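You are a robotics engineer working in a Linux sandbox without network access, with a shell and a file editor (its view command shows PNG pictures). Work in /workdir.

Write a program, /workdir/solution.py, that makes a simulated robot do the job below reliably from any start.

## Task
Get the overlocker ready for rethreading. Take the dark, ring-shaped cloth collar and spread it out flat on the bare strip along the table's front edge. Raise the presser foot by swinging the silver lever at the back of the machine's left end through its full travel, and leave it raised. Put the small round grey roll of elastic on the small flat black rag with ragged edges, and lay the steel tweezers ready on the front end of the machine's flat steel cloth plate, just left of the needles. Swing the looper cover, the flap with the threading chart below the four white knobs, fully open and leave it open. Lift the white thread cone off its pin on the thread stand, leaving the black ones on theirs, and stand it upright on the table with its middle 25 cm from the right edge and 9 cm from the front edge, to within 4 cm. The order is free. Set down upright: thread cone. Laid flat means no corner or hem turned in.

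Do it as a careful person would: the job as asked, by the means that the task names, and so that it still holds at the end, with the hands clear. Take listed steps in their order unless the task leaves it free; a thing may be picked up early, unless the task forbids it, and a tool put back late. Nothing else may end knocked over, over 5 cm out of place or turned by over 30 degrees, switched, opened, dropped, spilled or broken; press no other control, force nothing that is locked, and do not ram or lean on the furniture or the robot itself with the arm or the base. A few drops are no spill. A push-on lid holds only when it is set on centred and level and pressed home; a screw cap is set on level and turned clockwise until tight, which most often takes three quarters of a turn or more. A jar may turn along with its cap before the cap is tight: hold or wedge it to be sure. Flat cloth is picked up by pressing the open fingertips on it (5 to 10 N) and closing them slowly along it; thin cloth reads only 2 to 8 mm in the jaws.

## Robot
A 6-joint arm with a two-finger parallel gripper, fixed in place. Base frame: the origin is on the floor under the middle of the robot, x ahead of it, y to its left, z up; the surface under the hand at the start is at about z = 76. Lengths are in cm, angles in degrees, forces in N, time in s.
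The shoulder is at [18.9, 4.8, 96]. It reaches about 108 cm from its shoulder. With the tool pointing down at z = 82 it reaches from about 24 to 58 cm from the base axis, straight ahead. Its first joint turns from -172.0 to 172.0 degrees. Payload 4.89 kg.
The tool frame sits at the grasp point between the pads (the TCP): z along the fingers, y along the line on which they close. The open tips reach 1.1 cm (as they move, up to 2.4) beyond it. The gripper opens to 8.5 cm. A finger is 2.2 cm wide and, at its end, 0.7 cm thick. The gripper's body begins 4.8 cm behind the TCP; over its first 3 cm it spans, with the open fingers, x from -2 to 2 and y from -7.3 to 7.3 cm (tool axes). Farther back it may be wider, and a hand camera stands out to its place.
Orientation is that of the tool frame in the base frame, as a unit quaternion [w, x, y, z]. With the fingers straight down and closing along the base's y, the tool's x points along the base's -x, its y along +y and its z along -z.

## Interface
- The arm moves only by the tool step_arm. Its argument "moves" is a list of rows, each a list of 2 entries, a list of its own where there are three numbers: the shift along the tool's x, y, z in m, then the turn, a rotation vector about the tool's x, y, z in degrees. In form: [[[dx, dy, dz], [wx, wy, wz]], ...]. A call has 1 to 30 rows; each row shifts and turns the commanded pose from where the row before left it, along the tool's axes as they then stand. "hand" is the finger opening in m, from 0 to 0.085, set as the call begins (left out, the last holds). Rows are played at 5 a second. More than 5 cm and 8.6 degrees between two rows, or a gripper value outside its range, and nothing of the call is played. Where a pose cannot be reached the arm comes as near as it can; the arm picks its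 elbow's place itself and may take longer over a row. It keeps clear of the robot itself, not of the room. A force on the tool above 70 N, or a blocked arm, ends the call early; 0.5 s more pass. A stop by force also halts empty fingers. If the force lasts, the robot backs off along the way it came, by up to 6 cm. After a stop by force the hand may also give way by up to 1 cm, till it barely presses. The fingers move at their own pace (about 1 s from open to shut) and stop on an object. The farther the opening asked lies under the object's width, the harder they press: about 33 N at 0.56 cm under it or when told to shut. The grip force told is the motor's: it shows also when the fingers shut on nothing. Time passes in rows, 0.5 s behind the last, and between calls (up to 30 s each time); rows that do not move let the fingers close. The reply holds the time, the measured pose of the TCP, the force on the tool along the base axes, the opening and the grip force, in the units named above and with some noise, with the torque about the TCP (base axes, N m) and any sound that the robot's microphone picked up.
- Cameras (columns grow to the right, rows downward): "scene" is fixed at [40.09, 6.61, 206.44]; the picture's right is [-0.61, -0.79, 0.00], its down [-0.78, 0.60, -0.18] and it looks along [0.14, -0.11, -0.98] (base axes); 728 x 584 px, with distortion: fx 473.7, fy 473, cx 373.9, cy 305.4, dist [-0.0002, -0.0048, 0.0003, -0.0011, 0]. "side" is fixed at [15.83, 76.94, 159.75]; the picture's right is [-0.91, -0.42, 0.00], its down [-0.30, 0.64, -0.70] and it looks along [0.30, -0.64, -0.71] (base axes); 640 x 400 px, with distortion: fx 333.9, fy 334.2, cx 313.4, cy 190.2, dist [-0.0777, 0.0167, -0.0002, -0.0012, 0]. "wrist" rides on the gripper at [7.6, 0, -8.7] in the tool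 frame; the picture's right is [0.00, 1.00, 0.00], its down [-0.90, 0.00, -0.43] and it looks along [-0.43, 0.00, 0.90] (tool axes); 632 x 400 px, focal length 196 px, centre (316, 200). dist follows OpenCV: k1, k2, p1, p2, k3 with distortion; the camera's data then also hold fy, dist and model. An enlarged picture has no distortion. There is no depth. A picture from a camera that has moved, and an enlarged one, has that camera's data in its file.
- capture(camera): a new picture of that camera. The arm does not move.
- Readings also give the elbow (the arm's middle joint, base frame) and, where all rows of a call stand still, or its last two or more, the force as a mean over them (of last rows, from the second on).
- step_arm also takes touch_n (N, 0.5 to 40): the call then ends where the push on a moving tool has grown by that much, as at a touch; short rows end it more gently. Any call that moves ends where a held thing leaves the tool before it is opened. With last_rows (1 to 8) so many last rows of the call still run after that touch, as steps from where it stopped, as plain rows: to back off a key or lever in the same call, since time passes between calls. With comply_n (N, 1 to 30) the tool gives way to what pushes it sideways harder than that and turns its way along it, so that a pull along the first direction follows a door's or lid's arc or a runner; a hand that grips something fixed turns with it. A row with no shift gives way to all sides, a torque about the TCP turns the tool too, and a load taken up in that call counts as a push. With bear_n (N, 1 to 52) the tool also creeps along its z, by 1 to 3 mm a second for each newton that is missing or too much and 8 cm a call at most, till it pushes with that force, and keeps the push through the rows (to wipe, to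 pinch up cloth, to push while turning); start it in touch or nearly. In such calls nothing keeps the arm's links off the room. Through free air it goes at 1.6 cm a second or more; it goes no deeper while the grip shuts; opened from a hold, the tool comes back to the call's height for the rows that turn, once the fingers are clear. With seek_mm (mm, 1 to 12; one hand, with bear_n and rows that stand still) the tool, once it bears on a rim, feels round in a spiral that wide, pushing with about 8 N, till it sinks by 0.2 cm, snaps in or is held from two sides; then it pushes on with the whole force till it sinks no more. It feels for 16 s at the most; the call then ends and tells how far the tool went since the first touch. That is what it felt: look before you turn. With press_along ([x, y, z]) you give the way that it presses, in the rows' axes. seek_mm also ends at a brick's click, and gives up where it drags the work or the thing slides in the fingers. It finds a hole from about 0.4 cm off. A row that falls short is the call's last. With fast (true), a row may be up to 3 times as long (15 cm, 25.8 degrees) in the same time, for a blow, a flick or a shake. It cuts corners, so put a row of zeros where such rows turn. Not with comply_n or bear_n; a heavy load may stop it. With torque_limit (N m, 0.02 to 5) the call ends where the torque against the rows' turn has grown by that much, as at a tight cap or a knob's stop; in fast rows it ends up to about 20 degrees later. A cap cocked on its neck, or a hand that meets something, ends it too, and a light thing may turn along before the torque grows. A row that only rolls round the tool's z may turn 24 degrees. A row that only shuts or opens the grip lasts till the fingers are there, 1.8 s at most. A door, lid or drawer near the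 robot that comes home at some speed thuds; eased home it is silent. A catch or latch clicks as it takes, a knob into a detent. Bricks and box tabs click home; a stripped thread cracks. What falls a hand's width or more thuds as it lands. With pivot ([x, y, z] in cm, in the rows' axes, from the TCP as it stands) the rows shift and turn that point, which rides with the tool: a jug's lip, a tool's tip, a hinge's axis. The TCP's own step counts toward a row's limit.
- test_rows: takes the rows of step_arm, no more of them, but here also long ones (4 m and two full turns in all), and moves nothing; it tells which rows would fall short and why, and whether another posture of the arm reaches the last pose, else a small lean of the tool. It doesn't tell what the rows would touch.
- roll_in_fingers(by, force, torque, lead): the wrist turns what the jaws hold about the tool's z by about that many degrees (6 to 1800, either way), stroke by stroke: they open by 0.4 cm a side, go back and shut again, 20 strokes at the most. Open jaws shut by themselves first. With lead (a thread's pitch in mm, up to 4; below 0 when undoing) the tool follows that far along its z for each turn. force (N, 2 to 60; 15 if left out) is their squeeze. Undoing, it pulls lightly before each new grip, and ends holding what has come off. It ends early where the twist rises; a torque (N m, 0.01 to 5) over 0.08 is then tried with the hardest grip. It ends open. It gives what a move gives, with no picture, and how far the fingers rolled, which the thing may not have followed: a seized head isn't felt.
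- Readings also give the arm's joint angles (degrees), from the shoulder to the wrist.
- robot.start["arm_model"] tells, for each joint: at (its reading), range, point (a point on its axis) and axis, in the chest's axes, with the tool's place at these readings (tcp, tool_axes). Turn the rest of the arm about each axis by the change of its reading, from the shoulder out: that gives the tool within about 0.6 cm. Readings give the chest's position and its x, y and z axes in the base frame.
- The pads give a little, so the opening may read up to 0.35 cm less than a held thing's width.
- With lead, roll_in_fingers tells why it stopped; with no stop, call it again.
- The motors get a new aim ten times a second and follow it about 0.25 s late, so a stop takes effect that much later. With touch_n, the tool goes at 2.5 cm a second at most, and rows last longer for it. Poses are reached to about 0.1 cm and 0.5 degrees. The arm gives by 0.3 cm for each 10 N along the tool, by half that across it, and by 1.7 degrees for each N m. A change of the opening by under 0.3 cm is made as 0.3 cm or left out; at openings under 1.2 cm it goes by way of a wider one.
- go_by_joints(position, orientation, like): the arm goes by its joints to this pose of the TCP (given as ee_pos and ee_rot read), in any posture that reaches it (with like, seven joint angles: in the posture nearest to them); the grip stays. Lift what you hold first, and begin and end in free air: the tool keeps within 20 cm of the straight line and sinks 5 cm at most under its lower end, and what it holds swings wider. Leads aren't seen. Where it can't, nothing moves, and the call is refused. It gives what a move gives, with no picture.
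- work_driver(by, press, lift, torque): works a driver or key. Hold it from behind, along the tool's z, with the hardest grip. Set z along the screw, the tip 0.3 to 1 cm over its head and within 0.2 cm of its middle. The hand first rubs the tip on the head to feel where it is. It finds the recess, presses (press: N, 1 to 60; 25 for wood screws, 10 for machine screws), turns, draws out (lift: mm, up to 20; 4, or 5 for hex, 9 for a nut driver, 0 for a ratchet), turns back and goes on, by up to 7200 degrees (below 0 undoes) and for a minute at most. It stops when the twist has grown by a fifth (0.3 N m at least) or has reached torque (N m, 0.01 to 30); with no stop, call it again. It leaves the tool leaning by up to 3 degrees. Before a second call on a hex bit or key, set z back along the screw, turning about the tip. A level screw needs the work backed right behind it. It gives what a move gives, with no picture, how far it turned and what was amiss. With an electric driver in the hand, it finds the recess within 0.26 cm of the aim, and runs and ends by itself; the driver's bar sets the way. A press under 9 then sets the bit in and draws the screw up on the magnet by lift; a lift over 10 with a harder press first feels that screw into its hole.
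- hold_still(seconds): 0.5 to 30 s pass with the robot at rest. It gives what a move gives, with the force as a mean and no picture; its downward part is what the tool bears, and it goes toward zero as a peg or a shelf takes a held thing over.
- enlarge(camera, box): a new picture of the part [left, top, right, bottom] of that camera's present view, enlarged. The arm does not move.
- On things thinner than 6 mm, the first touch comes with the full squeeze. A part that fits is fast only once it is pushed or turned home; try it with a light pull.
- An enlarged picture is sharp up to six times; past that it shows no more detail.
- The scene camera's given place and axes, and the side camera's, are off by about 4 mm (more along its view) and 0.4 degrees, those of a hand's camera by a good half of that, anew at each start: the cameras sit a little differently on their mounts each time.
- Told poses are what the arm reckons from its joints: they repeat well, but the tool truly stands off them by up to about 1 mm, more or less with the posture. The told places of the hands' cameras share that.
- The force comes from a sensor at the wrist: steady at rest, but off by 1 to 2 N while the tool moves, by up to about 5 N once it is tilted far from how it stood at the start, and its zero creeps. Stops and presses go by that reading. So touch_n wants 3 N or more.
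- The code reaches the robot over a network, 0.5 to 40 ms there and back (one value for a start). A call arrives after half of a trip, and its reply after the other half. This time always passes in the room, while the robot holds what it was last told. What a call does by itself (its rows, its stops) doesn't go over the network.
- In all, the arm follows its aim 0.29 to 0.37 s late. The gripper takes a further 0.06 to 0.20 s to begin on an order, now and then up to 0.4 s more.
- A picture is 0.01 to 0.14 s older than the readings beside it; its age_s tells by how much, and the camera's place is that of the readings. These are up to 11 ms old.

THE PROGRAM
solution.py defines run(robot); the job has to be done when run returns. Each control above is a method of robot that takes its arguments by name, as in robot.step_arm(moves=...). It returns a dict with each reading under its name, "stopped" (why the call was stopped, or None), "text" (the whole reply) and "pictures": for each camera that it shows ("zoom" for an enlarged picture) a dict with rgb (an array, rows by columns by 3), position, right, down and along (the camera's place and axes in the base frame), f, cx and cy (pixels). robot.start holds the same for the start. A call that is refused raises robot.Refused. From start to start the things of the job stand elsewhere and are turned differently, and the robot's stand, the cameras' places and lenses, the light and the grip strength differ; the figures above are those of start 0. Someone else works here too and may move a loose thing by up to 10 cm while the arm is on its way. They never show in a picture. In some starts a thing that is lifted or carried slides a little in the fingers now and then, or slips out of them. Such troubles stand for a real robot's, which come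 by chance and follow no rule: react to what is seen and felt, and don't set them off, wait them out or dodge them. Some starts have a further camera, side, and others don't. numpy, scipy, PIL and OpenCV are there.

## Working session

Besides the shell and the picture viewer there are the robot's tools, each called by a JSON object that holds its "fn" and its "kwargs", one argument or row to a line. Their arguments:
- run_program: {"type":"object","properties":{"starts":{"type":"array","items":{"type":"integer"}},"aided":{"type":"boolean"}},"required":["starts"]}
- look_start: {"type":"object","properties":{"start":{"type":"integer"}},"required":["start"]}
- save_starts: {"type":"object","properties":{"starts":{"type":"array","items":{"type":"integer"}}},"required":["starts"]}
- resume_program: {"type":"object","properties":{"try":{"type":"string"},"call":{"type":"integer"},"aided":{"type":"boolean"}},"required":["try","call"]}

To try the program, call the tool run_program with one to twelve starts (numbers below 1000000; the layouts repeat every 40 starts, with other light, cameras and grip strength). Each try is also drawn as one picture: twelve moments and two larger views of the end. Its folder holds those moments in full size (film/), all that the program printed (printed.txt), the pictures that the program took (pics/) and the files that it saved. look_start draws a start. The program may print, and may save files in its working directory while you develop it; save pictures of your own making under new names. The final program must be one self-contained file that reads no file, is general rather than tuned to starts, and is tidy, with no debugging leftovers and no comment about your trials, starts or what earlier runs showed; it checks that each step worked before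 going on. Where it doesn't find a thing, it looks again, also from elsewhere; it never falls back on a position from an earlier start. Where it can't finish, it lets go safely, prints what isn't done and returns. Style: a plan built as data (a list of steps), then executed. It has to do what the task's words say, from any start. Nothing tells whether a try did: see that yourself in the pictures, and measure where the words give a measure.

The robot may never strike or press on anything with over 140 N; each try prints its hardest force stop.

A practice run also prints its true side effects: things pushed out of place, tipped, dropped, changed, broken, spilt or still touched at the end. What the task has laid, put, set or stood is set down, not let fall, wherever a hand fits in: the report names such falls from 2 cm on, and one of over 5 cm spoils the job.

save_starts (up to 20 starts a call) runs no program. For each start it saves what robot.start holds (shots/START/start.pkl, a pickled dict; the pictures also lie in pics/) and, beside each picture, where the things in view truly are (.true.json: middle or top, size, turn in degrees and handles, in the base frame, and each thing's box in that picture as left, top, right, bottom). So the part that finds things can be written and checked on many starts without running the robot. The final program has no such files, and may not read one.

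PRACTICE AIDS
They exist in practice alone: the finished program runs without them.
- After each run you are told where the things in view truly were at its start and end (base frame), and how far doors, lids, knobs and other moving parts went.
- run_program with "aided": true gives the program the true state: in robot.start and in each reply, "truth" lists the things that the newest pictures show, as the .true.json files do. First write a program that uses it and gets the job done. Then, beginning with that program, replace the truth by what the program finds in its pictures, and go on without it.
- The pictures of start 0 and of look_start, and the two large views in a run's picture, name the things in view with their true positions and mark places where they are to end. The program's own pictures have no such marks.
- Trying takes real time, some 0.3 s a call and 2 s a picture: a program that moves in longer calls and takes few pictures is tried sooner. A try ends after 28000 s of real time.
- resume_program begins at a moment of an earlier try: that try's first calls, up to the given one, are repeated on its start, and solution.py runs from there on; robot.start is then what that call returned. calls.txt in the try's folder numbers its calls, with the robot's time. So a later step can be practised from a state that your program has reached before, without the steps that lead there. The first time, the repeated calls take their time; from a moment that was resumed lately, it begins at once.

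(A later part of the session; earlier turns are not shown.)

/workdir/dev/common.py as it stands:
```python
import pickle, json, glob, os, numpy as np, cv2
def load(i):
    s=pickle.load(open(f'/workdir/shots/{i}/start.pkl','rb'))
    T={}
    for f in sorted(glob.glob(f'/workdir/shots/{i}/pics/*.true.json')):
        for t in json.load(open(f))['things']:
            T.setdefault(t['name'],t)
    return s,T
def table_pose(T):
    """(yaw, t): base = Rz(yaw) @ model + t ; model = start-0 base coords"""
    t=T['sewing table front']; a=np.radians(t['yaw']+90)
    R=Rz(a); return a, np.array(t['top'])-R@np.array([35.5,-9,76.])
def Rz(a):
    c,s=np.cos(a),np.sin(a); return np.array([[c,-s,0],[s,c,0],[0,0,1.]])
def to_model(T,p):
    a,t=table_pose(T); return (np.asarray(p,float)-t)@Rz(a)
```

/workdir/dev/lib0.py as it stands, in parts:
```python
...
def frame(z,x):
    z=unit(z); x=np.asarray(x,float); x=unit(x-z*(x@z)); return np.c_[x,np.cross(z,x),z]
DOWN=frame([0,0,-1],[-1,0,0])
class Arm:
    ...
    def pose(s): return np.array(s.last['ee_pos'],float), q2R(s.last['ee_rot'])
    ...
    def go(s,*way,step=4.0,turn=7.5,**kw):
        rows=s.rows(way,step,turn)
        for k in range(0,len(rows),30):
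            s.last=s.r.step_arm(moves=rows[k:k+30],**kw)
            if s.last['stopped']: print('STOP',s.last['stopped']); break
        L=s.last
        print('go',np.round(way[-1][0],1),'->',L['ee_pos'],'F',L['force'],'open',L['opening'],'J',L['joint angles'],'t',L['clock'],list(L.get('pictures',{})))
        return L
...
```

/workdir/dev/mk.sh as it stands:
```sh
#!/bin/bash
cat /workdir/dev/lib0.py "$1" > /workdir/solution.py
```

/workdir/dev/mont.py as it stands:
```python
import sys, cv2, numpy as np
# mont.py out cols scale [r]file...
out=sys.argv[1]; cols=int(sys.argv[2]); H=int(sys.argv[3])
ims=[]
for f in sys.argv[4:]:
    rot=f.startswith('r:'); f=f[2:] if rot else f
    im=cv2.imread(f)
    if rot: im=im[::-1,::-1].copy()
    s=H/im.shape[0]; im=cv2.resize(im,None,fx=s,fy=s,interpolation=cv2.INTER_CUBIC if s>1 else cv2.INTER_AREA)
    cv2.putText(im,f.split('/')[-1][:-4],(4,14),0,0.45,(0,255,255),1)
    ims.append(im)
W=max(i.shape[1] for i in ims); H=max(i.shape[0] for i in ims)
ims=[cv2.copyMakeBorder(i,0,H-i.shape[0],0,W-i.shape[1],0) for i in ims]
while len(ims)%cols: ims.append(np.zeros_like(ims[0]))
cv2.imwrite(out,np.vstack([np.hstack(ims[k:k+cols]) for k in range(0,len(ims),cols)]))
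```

View /workdir/dev/m.png

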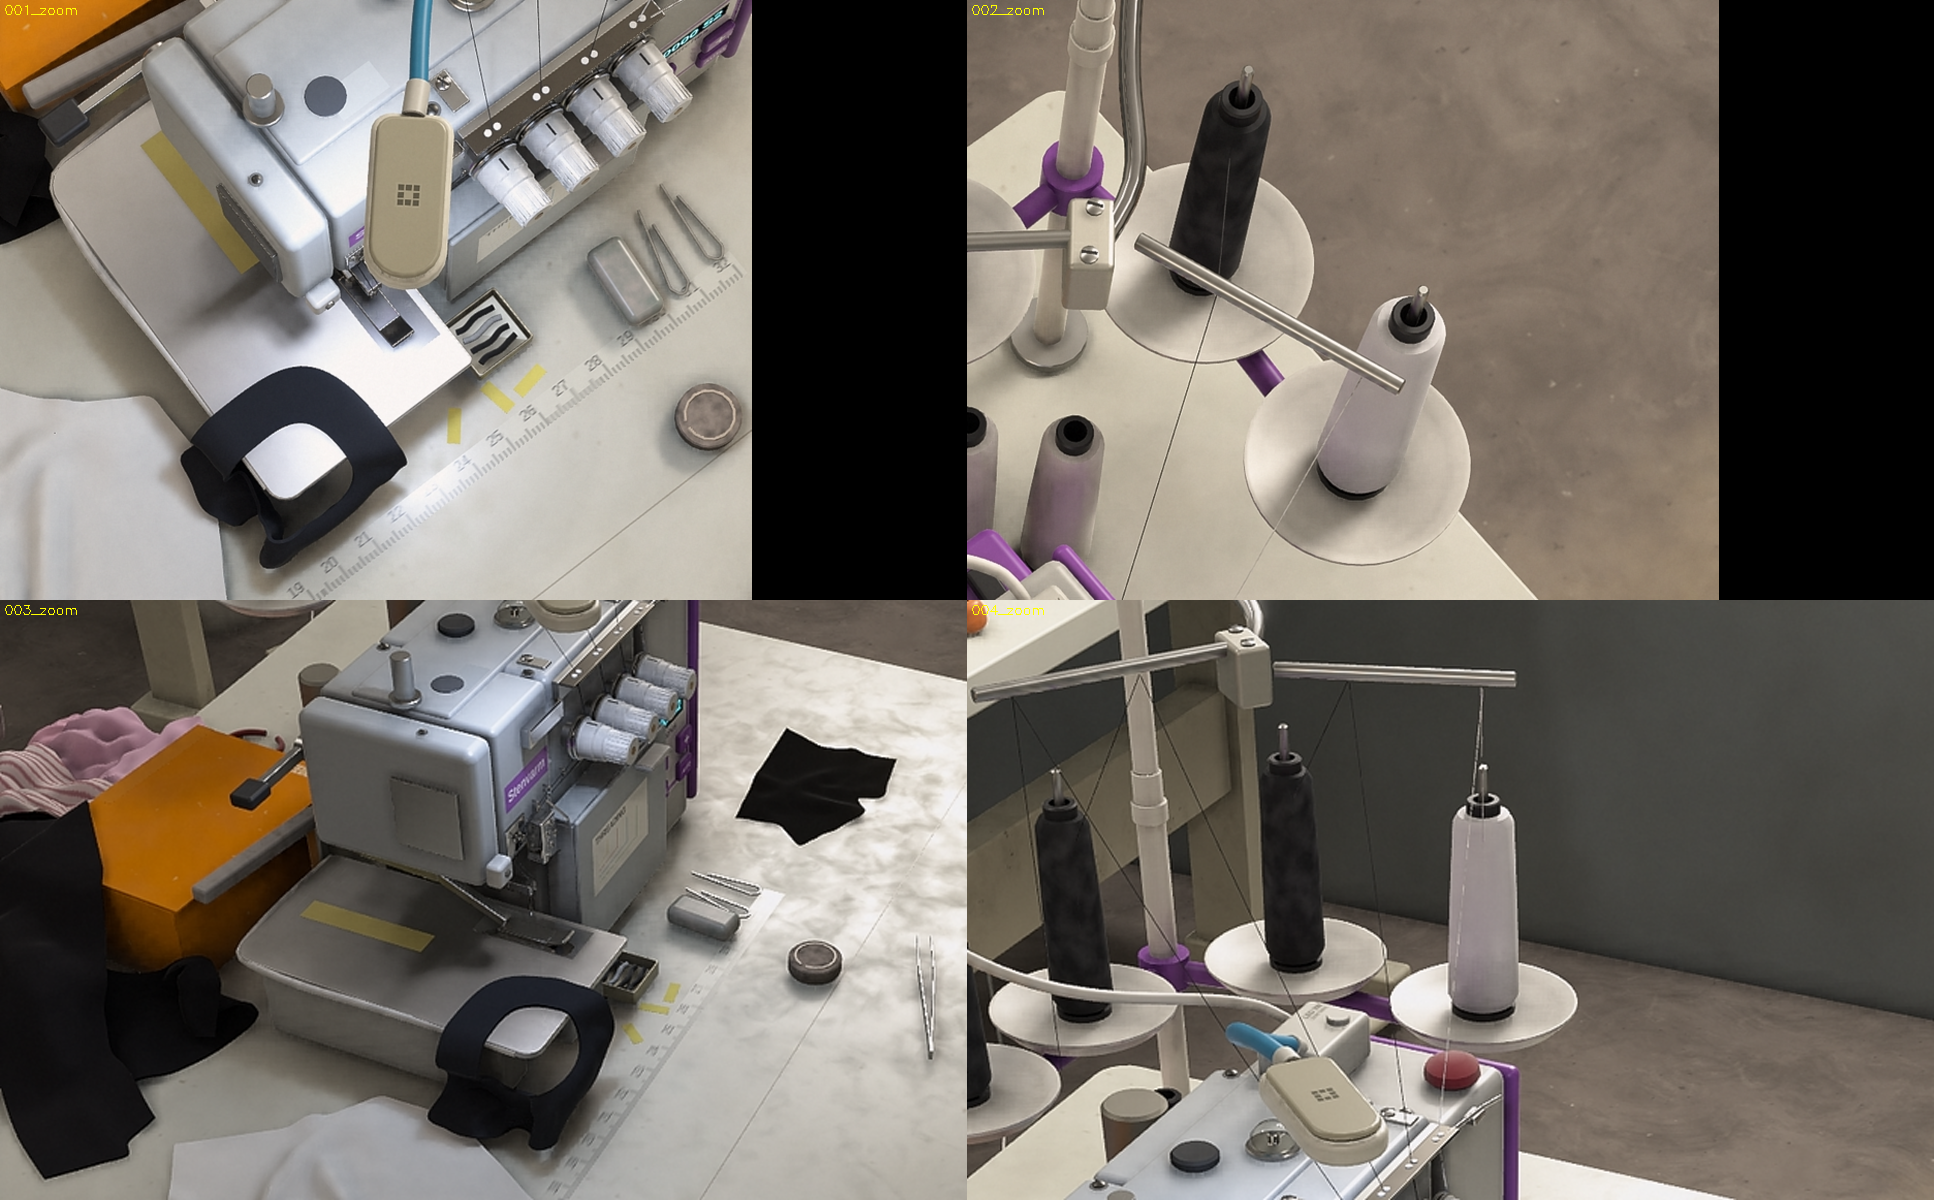

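View /workdir/dev/m2.png

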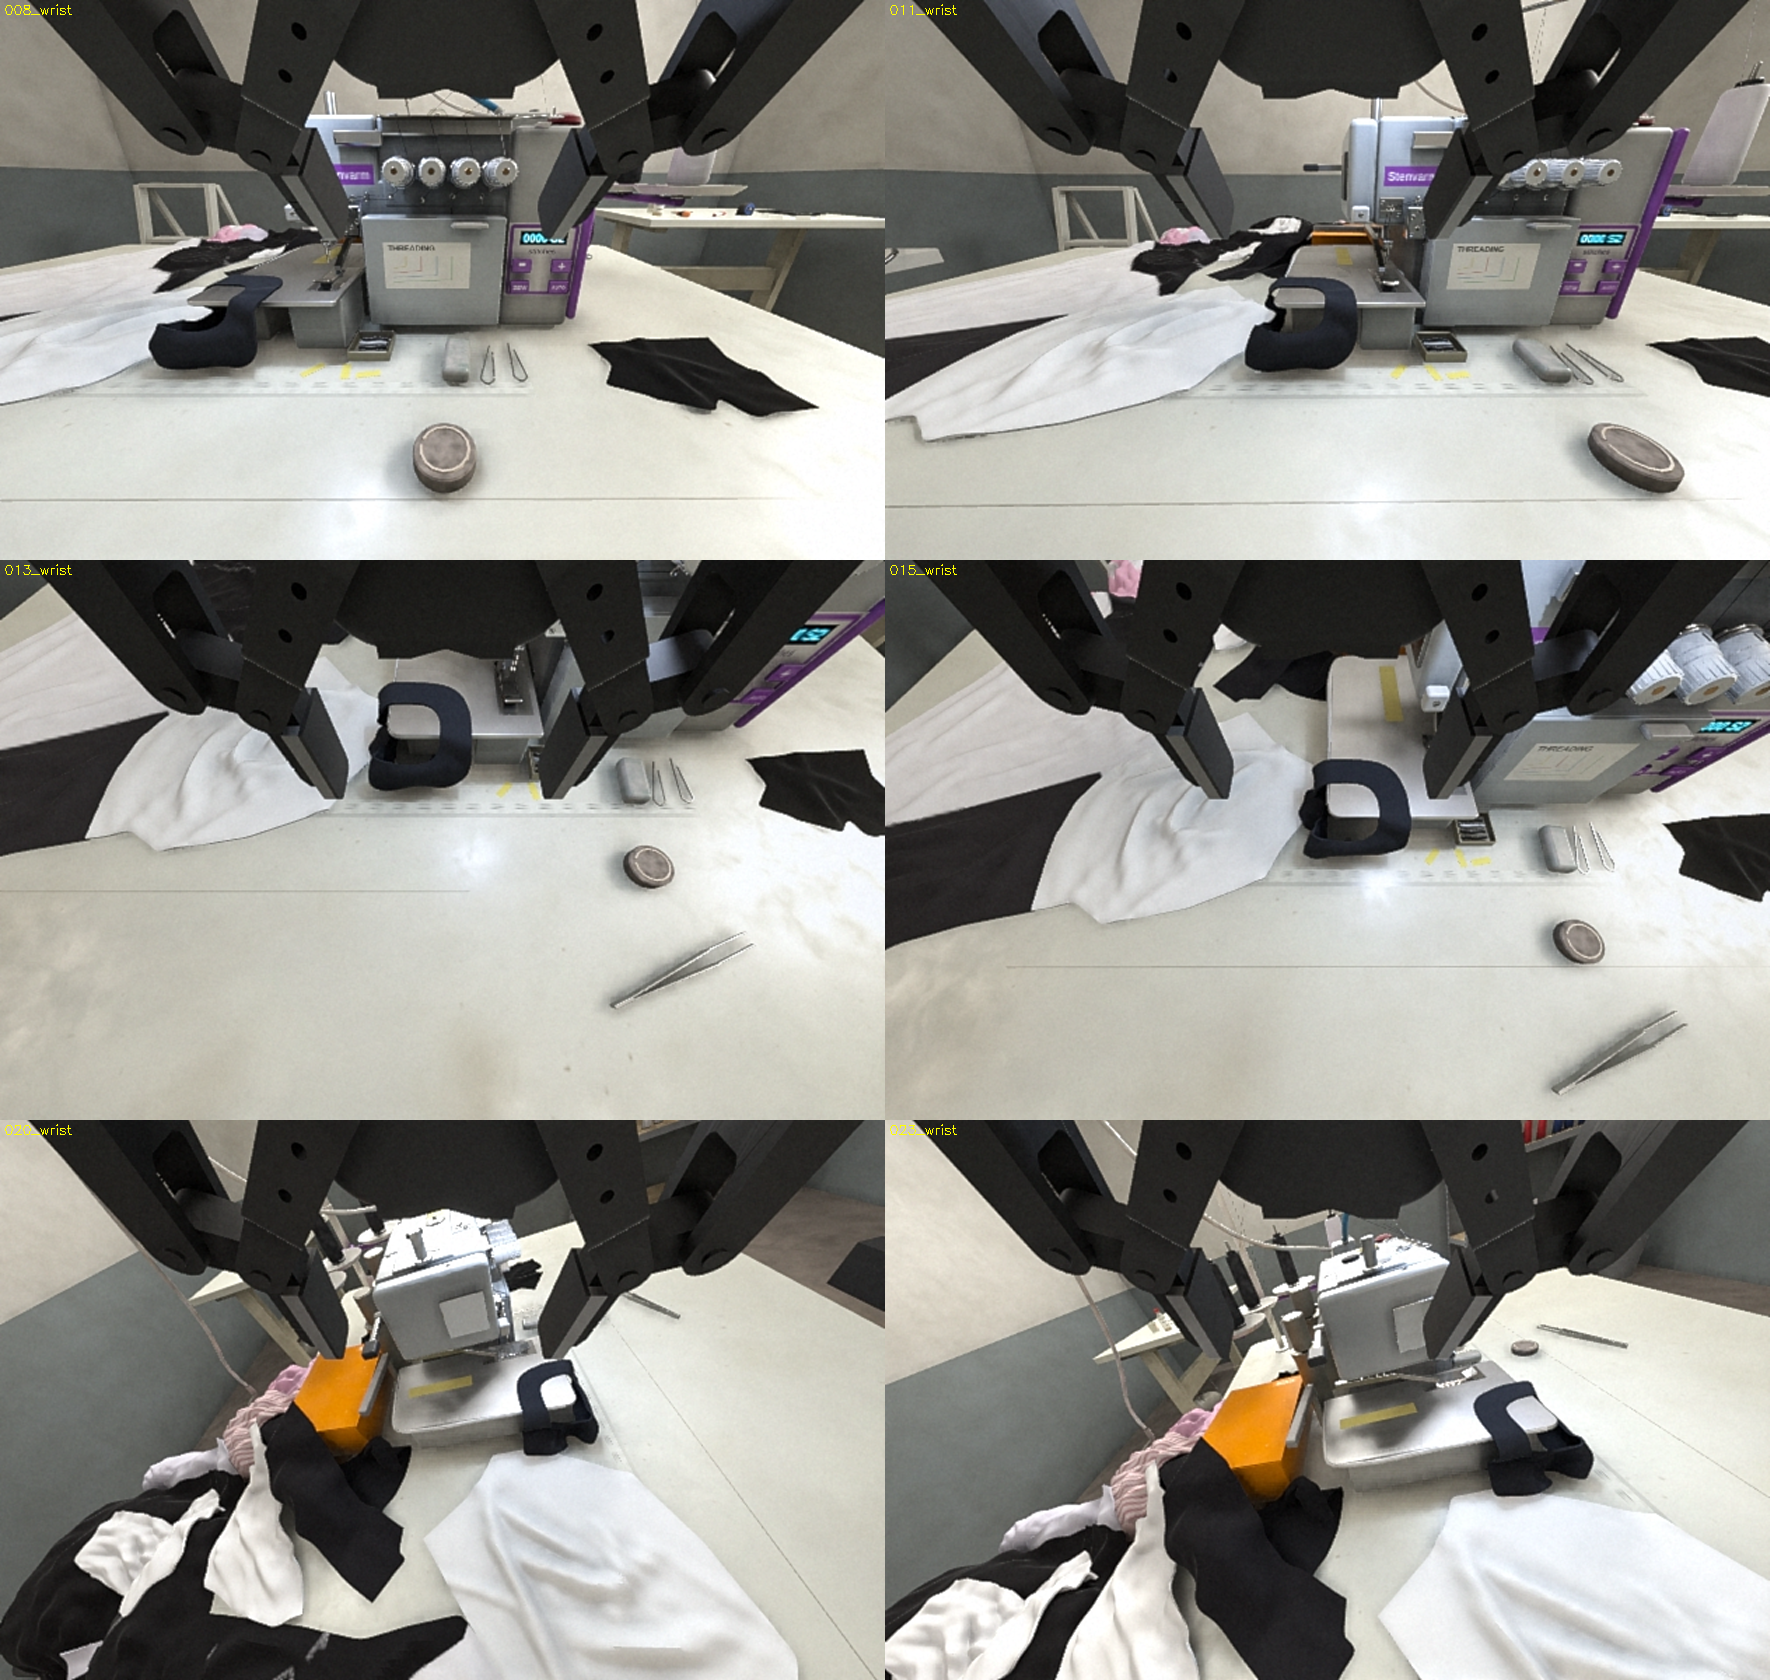

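```bash
cd /workdir; cat >> dev/lib0.py <<'E'
CAM=np.array([7.6,0,-8.7])
def view(cam,target,x):
    R=frame(np.array(target,float)-np.array(cam,float),x)
    return np.array(cam,float)-R@CAM,R
def zoom(robot,target,half,pic):
    c=pic; d=np.array(target,float)-c['position']; z=d@c['along']
    u=c['cx']+c['f']*(d@c['right'])/z; v=c['cy']+c['f']*(d@c['down'])/z
    h=c['f']*half/z
    return u,v,h
def wzoom(A,target,half):
    p,R=A.pose(); d=R.T@(np.array(target,float)-p)-CAM
    z=d@[-.4327,0,.9015]; u=316+196*d[1]/z; v=200+196*(d@[-.9015,0,-.4327])/z; h=196*half/z
    box=[int(max(0,u-1.58*h)),int(max(0,v-h)),int(min(632,u+1.58*h)),int(min(400,v+h))]
    return A.r.enlarge(camera='wrist',box=box)
def szoom(robot,cam,target,half):
    u,v,h=zoom(robot,target,half,robot.start['pictures'][cam]); H,W=robot.start['pictures'][cam]['rgb'].shape[:2]
    box=[int(max(0,u-h*W/H)),int(max(0,v-h)),int(min(W,u+h*W/H)),int(min(H,v+h))]
    return robot.enlarge(camera=cam,box=box)
def truth(r,*names):
    for t in r.get('truth',[]) or []:
        if t['name'] in names: print('  TRUTH',{k:v for k,v in t.items() if k!='box'})
E
cat > dev/e2.py <<'E'
def run(robot):
    A=Arm(robot)
    def shot(cam,t,x,half):
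        A.go(view(cam,t,x)); wzoom(A,t,half)
    shot([42,-24,100],[66,-24,88],[0,0,1] if False else [-1,0,0],13)
    shot([48,-48,98],[65,-25,86],[0,0,-1],10)
    shot([45,-45,112],[76,-50,104],[0,0,-1],22)
    A.go(([45,-24,108],DOWN))
    shot([42,-15,122],[68,-18,103],[-1,0,0],15)
    shot([45,0,108],[66,-10,84],[-1,0,0],10)
    shot([55,18,108],[68,-14,98],[-1,0,-1],20)
    shot([70,22,108],[74,-8,90],[0,1,-0.1],14)
    shot([83,20,108],[83,-5,94],[0,1,-0.1],7)
    A.go(([56,12,108],DOWN))
    shot([45,10,100],[64,-3,80],[-1,0,0],8)
E
dev/mk.sh dev/e2.py
```

```text
(no output)
```

{"fn": "run_program", "kwargs": {
  "starts": [0]
}}

```text
start 0: the program ran to its end; ended at 21 s after 20 calls; force stops 0; side effects: none; picture: runs/004_start0/film.png
truly, at the start (base frame, cm): collar middle [63.3, -1.9, 80.2], its own corners [[61.8, 0.7, 76.1], [60.1, -6.4, 77.1], [66.8, -6.6, 82.6], [68.8, 2.4, 76.3]], 67% lying open; sewing table front top [35.5, -9.0, 76.0], turned -90.0 degrees; foot lifter lever middle [83.0, -5.2, 95.0], turned to -0.0 degrees (shut 0.0, open 40.0); elastic roll middle [51.1, -24.2, 76.6], turned 83.0 degrees; rag middle [60.2, -47.3, 76.2], its own corners [[58.2, -38.6, 76.1], [55.3, -53.9, 76.2], [65.9, -54.8, 76.1], [64.4, -40.1, 76.1]], 100% lying open; tweezers middle [42.6, -24.4, 76.4], turned -69.0 degrees; cloth plate top [66.0, -7.0, 82.5], turned -90.0 degrees; looper cover middle [66.7, -23.4, 84.5], turned to -0.0 degrees (shut 0.0, open 80.0); part-used thread cone middle [78.2, -57.4, 98.4], turned -30.0 degrees; lamp head middle [65.2, -12.2, 108.6], turned to 0.0 degrees (shut -50.0, open 50.0); machine thread middle [70.8, -38.5, 106.5]; lower looper tension knob middle [65.8, -29.5, 93.7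], turned to 0.0 degrees (shut -120.0, open 120.0); upper looper tension knob middle [65.8, -26.3, 93.7], turned to 0.0 degrees (shut -120.0, open 120.0); right needle tension knob middle [65.8, -23.1, 93.7], turned to 0.0 degrees (shut -120.0, open 120.0); tweezers arm middle [41.9, -24.4, 76.4], turned to -0.0 degrees (shut 0.0, open 4.0); left needle tension knob middle [65.8, -19.9, 93.7], turned to 0.0 degrees (shut -120.0, open 120.0)
truly, at the end (base frame, cm): collar middle [63.3, -1.9, 80.2], its own corners [[61.8, 0.7, 76.1], [60.1, -6.4, 77.1], [66.8, -6.6, 82.6], [68.8, 2.4, 76.3]], 67% lying open; sewing table front top [35.5, -9.0, 76.0], turned -90.0 degrees; foot lifter lever middle [83.0, -5.2, 95.0], turned to -0.0 degrees (shut 0.0, open 40.0); elastic roll middle [51.1, -24.2, 76.6], turned 83.0 degrees; rag middle [60.2, -47.3, 76.2], its own corners [[58.2, -38.6, 76.1], [55.3, -53.9, 76.2], [65.9, -54.8, 76.1], [64.4, -40.1, 76.1]], 100% lying open; tweezers middle [42.6, -24.4, 76.4], turned -69.0 degrees; cloth plate top [66.0, -7.0, 82.5], turned -90.0 degrees; looper cover middle [66.7, -23.4, 84.5], turned to -0.0 degrees (shut 0.0, open 80.0); part-used thread cone middle [78.2, -57.4, 98.4], turned -30.0 degrees; shirt front piece middle [66.5, 18.0, 76.3], its own corners [[54.1, 29.9, 76.3], [57.5, 6.7, 76.3], [83.1, 11.7, 76.1], [72.7, 27.2, 76.5]], 100% lying open; lamp head middle [65.2, -12.2, 108.6], turned to 0.0 degrees (shut -50.0, open 50.0); needle bar middle [69.1, -11.6, 87.6], slid to 0.0 (shut 0.0, open 2.0); foot pressure screw middle [75.8, -11.0, 100.6], turned to 0.0 degrees (shut -180.0, open 180.0); left needle tension knob middle [65.8, -19.9, 93.7], turned to 0.0 degrees (shut -120.0, open 120.0); presser foot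 middle [74.9, -11.6, 84.7], slid to -0.0 (shut 0.0, open 0.8); right needle tension knob middle [65.8, -23.1, 93.7], turned to 0.0 degrees (shut -120.0, open 120.0)
truly, parts that move: foot lifter lever turns from 0 (shut) to 40 (open) degrees: -0 at the start, -0 to -0 on the way, -0 at the end; looper cover turns from 0 (shut) to 80 (open) degrees: -0 at the start, -0 to -0 on the way, -0 at the end; lamp head turns from -50 (shut) to 50 (open) degrees: 0 at the start, 0 to 0 on the way, 0 at the end; lower looper tension knob turns from -120 (shut) to 120 (open) degrees: 0 at the start, 0 to 0 on the way, 0 at the end; upper looper tension knob turns from -120 (shut) to 120 (open) degrees: 0 at the start, 0 to 0 on the way, 0 at the end; right needle tension knob turns from -120 (shut) to 120 (open) degrees: 0 at the start, 0 to 0 on the way, 0 at the end; tweezers arm turns from 0 (shut) to 4 (open) degrees: -0 at the start, -0 to -0 on the way, -0 at the end; left needle tension knob turns from -120 (shut) to 120 (open) degrees: 0 at the start, 0 to 0 on the way, 0 at the end
go [ 53.2 -24.  102.9] -> [53.18, -23.95, 102.93] F [-2.9, -0.4, -1.0] open 8.52 J [-65.6, 0.8, 0.0, 141.5, 181.8, 35.8, -44.5] t 2.5 []
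go [ 54.5 -39.2 101.6] -> [54.64, -39.25, 101.64] F [-0.6, -1.7, -1.7] open 8.52 J [-69.7, 32.6, 0.0, 76.6, 56.4, 39.7, -150.0] t 4.8 []
go [ 55.2 -46.6 117.2] -> [55.15, -46.65, 117.22] F [-3.5, -0.6, -2.0] open 8.52 J [-74.2, 15.0, 0.0, 109.8, 183.7, 28.6, -27.8] t 7.5 []
go [ 45 -24 108] -> [44.9, -23.97, 108.02] F [0.1, -0.8, 0.1] open 8.52 J [-48.6, -7.0, 0.0, 105.8, 99.1, 90.1, -48.8] t 10.4 []
go [ 53.5 -14.9 122.9] -> [53.62, -14.97, 122.89] F [-2.6, -1.1, -2.1] open 8.52 J [-50.1, -25.3, 0.0, 121.5, 140.8, 56.0, -40.3] t 12.6 []
go [ 56.4  -0.8 106.2] -> [56.45, -0.73, 106.2] F [-2.3, -0.4, -1.7] open 8.52 J [-11.3, -9.4, 0.0, 132.1, 165.8, 100.2, -23.1] t 14.5 []
go [ 63.4  10.7 111.1] -> [62.61, 9.49, 110.73] F [-3.2, 2.1, -1.6] open 8.52 J [18.8, 16.0, 0.0, 107.7, 144.1, 159.7, 27.0] t 16.7 []
go [ 69.8  10.6 109.9] -> [62.61, 9.49, 110.68] F [-2.9, 2.3, -1.4] open 8.52 J [18.8, 16.0, 0.0, 107.7, 144.1, 159.6, 27.0] t 17.6 []
go [ 83.    8.7 110.4] -> [62.61, 9.49, 110.69] F [-2.8, 2.0, -1.3] open 8.52 J [18.8, 16.0, 0.0, 107.7, 144.1, 159.6, 27.0] t 18.5 []
go [ 56  12 108] -> [62.61, 9.49, 110.71] F [-2.6, 2.2, -1.5] open 8.52 J [18.8, 15.8, 0.0, 107.5, 143.2, 159.2, 27.3] t 19.4 []
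go [56.4  8.9 98.3] -> [56.38, 8.99, 98.21] F [-2.4, 0.4, -1.8] open 8.52 J [9.3, 7.8, 0.0, 133.5, 181.4, 121.6, -14.2] t 21.3 []
```

```bash
cd /workdir; P=runs/004_start0/pics; ls $P | grep zoom.png | tr '\n' ' '; python3 dev/mont.py dev/m.png 3 400 $(ls $P/*zoom.png | sed 's/^/r:/')
```

```text
002_zoom.png 004_zoom.png 007_zoom.png 011_zoom.png 013_zoom.png 015_zoom.png 017_zoom.png 020_zoom.png 023_zoom.png 
```

View /workdir/dev/m.png

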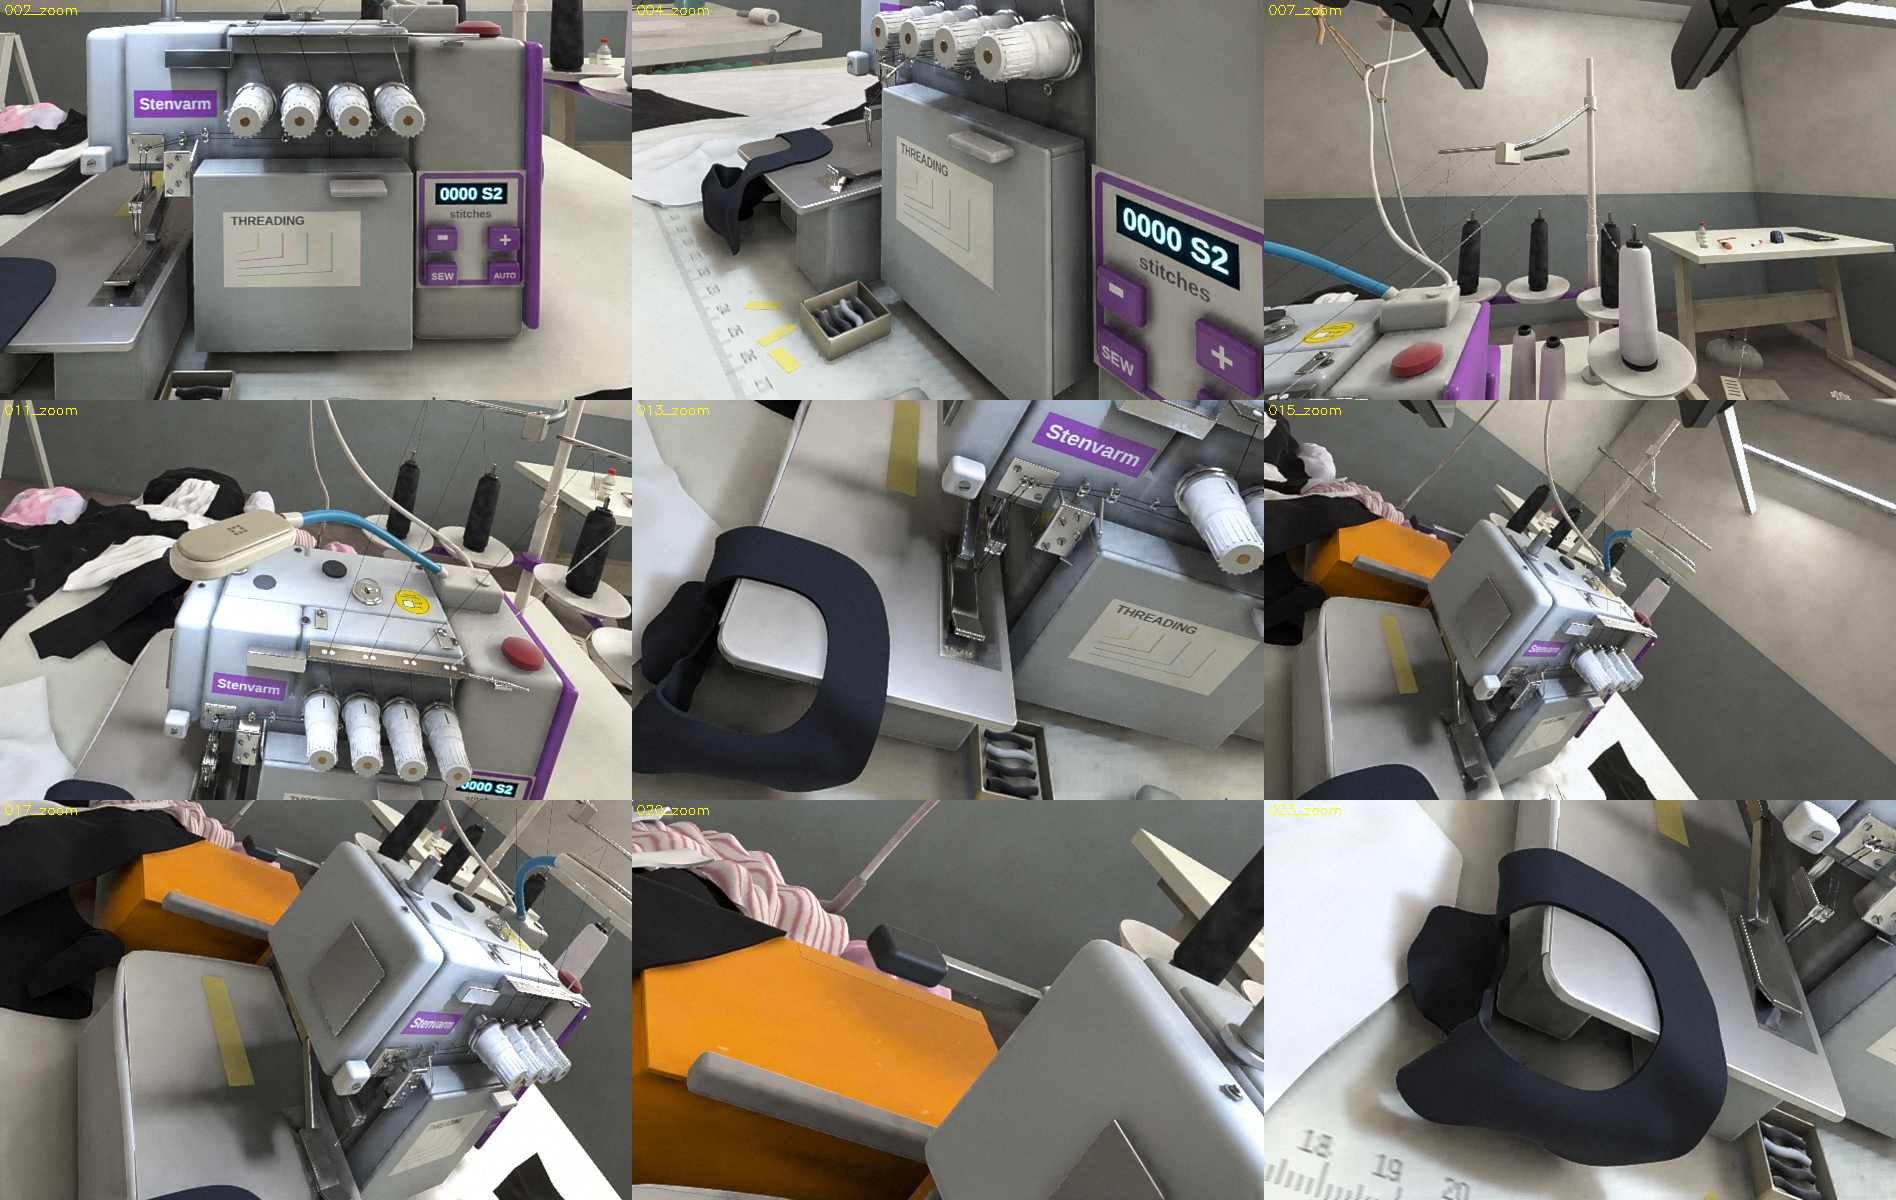

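```bash
cd /workdir/dev; cat >> common.py <<'E'
def cam(f):
    c=json.load(open(f[:-4]+'.json'))
    for k in ('position','right','down','along'): c[k]=np.array(c[k])
    c['rgb']=cv2.imread(f)[:,:,::-1].copy(); return c
def ray(c,u,v):
    x=(u-c['cx'])/c['f']; y=(v-c['cy'])/c.get('fy',c['f'])
    if 'dist' in c:
        x,y=cv2.undistortPoints(np.array([[[x,y]]],float),np.eye(3),np.array(c['dist'],float))[0,0]
    d=c['right']*x+c['down']*y+c['along']; return d/np.linalg.norm(d)
def proj(c,P):
    P=np.atleast_2d(np.asarray(P,float))-c['position']; z=P@c['along']; x=P@c['right']/z; y=P@c['down']/z
    if 'dist' in c:
        k1,k2,p1,p2,k3=c['dist']; r=x*x+y*y; g=1+k1*r+k2*r*r+k3*r**3
        x,y=x*g+2*p1*x*y+p2*(r+2*x*x), y*g+p1*(r+2*y*y)+2*p2*x*y
    return np.c_[c['cx']+c['f']*x,c['cy']+c.get('fy',c['f'])*y]
def tri(rays):
    A=np.zeros((3,3));b=np.zeros(3)
    for o,d in rays:
        M=np.eye(3)-np.outer(d,d);A+=M;b+=M@o
    p=np.linalg.solve(A,b)
    return p,[round(float(np.linalg.norm(np.cross(p-o,d))),2) for o,d in rays]
E
cat > tri1.py <<'E'
from common import *
np.set_printoptions(precision=2,suppress=True)
names=['002','004','007','011','013','015','017','020','023']
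C=[cam(f'/workdir/runs/004_start0/pics/{n}_zoom.png') for n in names]
def R(u,v):
    k=(v//400)*3+u//632; c=C[int(k)]; return c['position'],ray(c,631-u%632,399-v%400)
Z=[cam(f'/workdir/runs/003_start0/pics/00{n}_zoom.png') for n in (1,2,3,4)]
def S(u,v):
    k=(v//600)*2+u//967; c=Z[int(k)]; s=600/c['rgb'].shape[0]; return c['position'],ray(c,(u%967)/s,(v%600)/s)
def T(n,*r): print(n,*tri(r))
def P(n,r,ax,val):
    o,d=r; print(n,o+d*(val-o[ax])/d[ax])
T('label TL',R(134,90),R(213,673),R(1048,411))
T('label BR',R(217,117),R(284,701),R(1144,477))
T('knob1 dot',R(244,121),R(321,759),R(1241,559),R(881,33))
T('knob4 dot',R(406,121),R(462,774),R(988,62))
T('chart TL',R(223,211),R(896,137),R(1113,598))
T('chart BR',R(361,287),R(993,288),R(1216,695))
T('lcd TL',R(435,183),R(1117,194))
T('lcd BR',R(508,204),R(1238,289))
T('cover BR',R(412,350),R(1056,399),R(1222,748))
T('cover TR front',R(412,172),R(1051,150))
T('cover TL front',R(195,172),R(883,95),R(1090,555))
T('tab front L',R(331,190),R(947,138))
T('tab front R',R(386,190),R(996,157))
T('plate FR',R(135,347),R(1016,722),R(1843,1112))
T('white nub screw',R(92,163),R(176,731),R(963,485),R(1800,831))
T('foot toe',R(120,284),R(969,634),R(1776,1013))
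T('lever pad',S(64,120),S(250,788),R(905,948))
T('screw top',S(259,84),S(401,657))
T('lamp logo',S(408,195),S(1324,1095),R(237,530))
T('lamp tip',S(408,283),S(1350,1146),R(180,562))
T('pin top',S(1423,289),S(1484,766),R(1635,226))
T('cone core top',S(1412,318),S(1482,799),R(1634,242))
T('rod front end',S(1403,386),S(1515,679),R(1567,152))
T('rod back end',S(1139,241),S(1275,667),R(1526,159))
T('block',S(1093,230),S(1242,636),R(1508,146))
T('magnet',S(1451,1065),R(1417,354),R(523,650))
T('dish centre',S(1352,470),S(1484,1005),R(1641,360))
for n,r in dict(plateFL=R(716,660),plate_back=R(130,953),plateL=R(1545,920),tape1=R(885,493),tape2=R(915,497),needleplateFL=R(940,656),needleplateFR=R(1002,670)).items(): P(n,r,2,82.5)
T('head front top left',R(88,30),R(185,600),R(440,965))
T('head back top left',R(345,843),S(310,703),S(165,40))
T('head back bottom left',R(272,940),S(325,845))
T('box bar end',R(165,900),S(195,893),S(25,95))
T('tray far',S(491,288),S(628,953))
T('tin',S(628,283),S(704,910))
E
python3 tri1.py
```

```text
label TL [ 68.95 -10.98  94.38] [0.02, 0.06, 0.05]
label BR [ 68.76 -17.08  92.66] [0.17, 0.06, 0.15]
knob1 dot [ 64.03 -19.9   93.54] [0.08, 0.01, 0.07, 0.07]
knob4 dot [ 63.99 -29.63  93.57] [0.2, 0.33, 0.22]
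chart TL [ 66.33 -18.01  86.87] [0.08, 0.09, 0.02]
chart BR [ 66.18 -27.17  82.15] [0.18, 0.04, 0.16]
lcd TL [ 68.46 -32.64  87.81] [0.01, 0.01]
lcd BR [ 68.31 -37.8   86.36] [0.01, 0.01]
cover BR [ 66.42 -30.46  78.22] [0.52, 0.77, 0.25]
cover TR front [ 66.69 -30.51  89.39] [0.02, 0.02]
cover TL front [ 66.73 -15.84  88.98] [0.4, 0.2, 0.22]
tab front L [ 65.06 -25.04  88.87] [0.07, 0.07]
tab front R [ 65.26 -28.5   88.83] [0.01, 0.01]
plate FR [ 62.   -14.31  82.07] [0.18, 0.07, 0.11]
white nub screw [68.18 -8.51 89.28] [0.2, 0.22, 0.17, 0.26]
foot toe [ 65.37 -11.69  82.65] [0.14, 0.12, 0.23]
lever pad [82.95 -3.11 95.2 ] [0.76, 0.43, 0.62]
screw top [ 75.64 -11.64 102.28] [0.42, 0.42]
lamp logo [ 64.64 -12.32 109.57] [0.57, 0.46, 0.25]
lamp tip [ 61.71  -9.8  108.87] [0.8, 0.78, 0.25]
pin top [ 78.18 -57.9  106.73] [0.48, 0.33, 0.42]
cone core top [ 78.09 -57.65 104.92] [0.55, 0.42, 0.44]
rod front end [ 72.03 -48.66 115.16] [0.6, 0.33, 0.47]
rod back end [ 84.12 -44.09 115.34] [0.48, 0.4, 0.38]
block [ 84.64 -41.59 117.4 ] [0.55, 0.44, 0.6]
magnet [ 70.44 -36.46  99.05] [0.25, 0.21, 0.1]
dish centre [ 77.82 -57.58  92.43] [0.41, 0.44, 0.22]
plateFL [61.24 -0.32 82.5 ]
plate_back [85.27 -1.06 82.5 ]
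plateL [64.27  0.21 82.5 ]
tape1 [73.56 -6.58 82.5 ]
tape2 [74.02 -8.54 82.5 ]
needleplateFL [ 64.   -10.29  82.5 ]
needleplateFR [ 64.13 -13.6   82.5 ]
head front top left [68.74 -8.05 99.16] [0.43, 1.27, 0.92]
head back top left [82.29 -9.54 98.16] [0.92, 0.34, 0.9]
head back bottom left [82.21 -8.65 88.06] [0.01, 0.01]
box bar end [89.45 -3.22 84.88] [0.41, 0.55, 0.67]
tray far [ 64.54 -19.84  76.65] [0.16, 0.16]
tin [ 60.27 -26.17  77.66] [0.64, 0.64]
```

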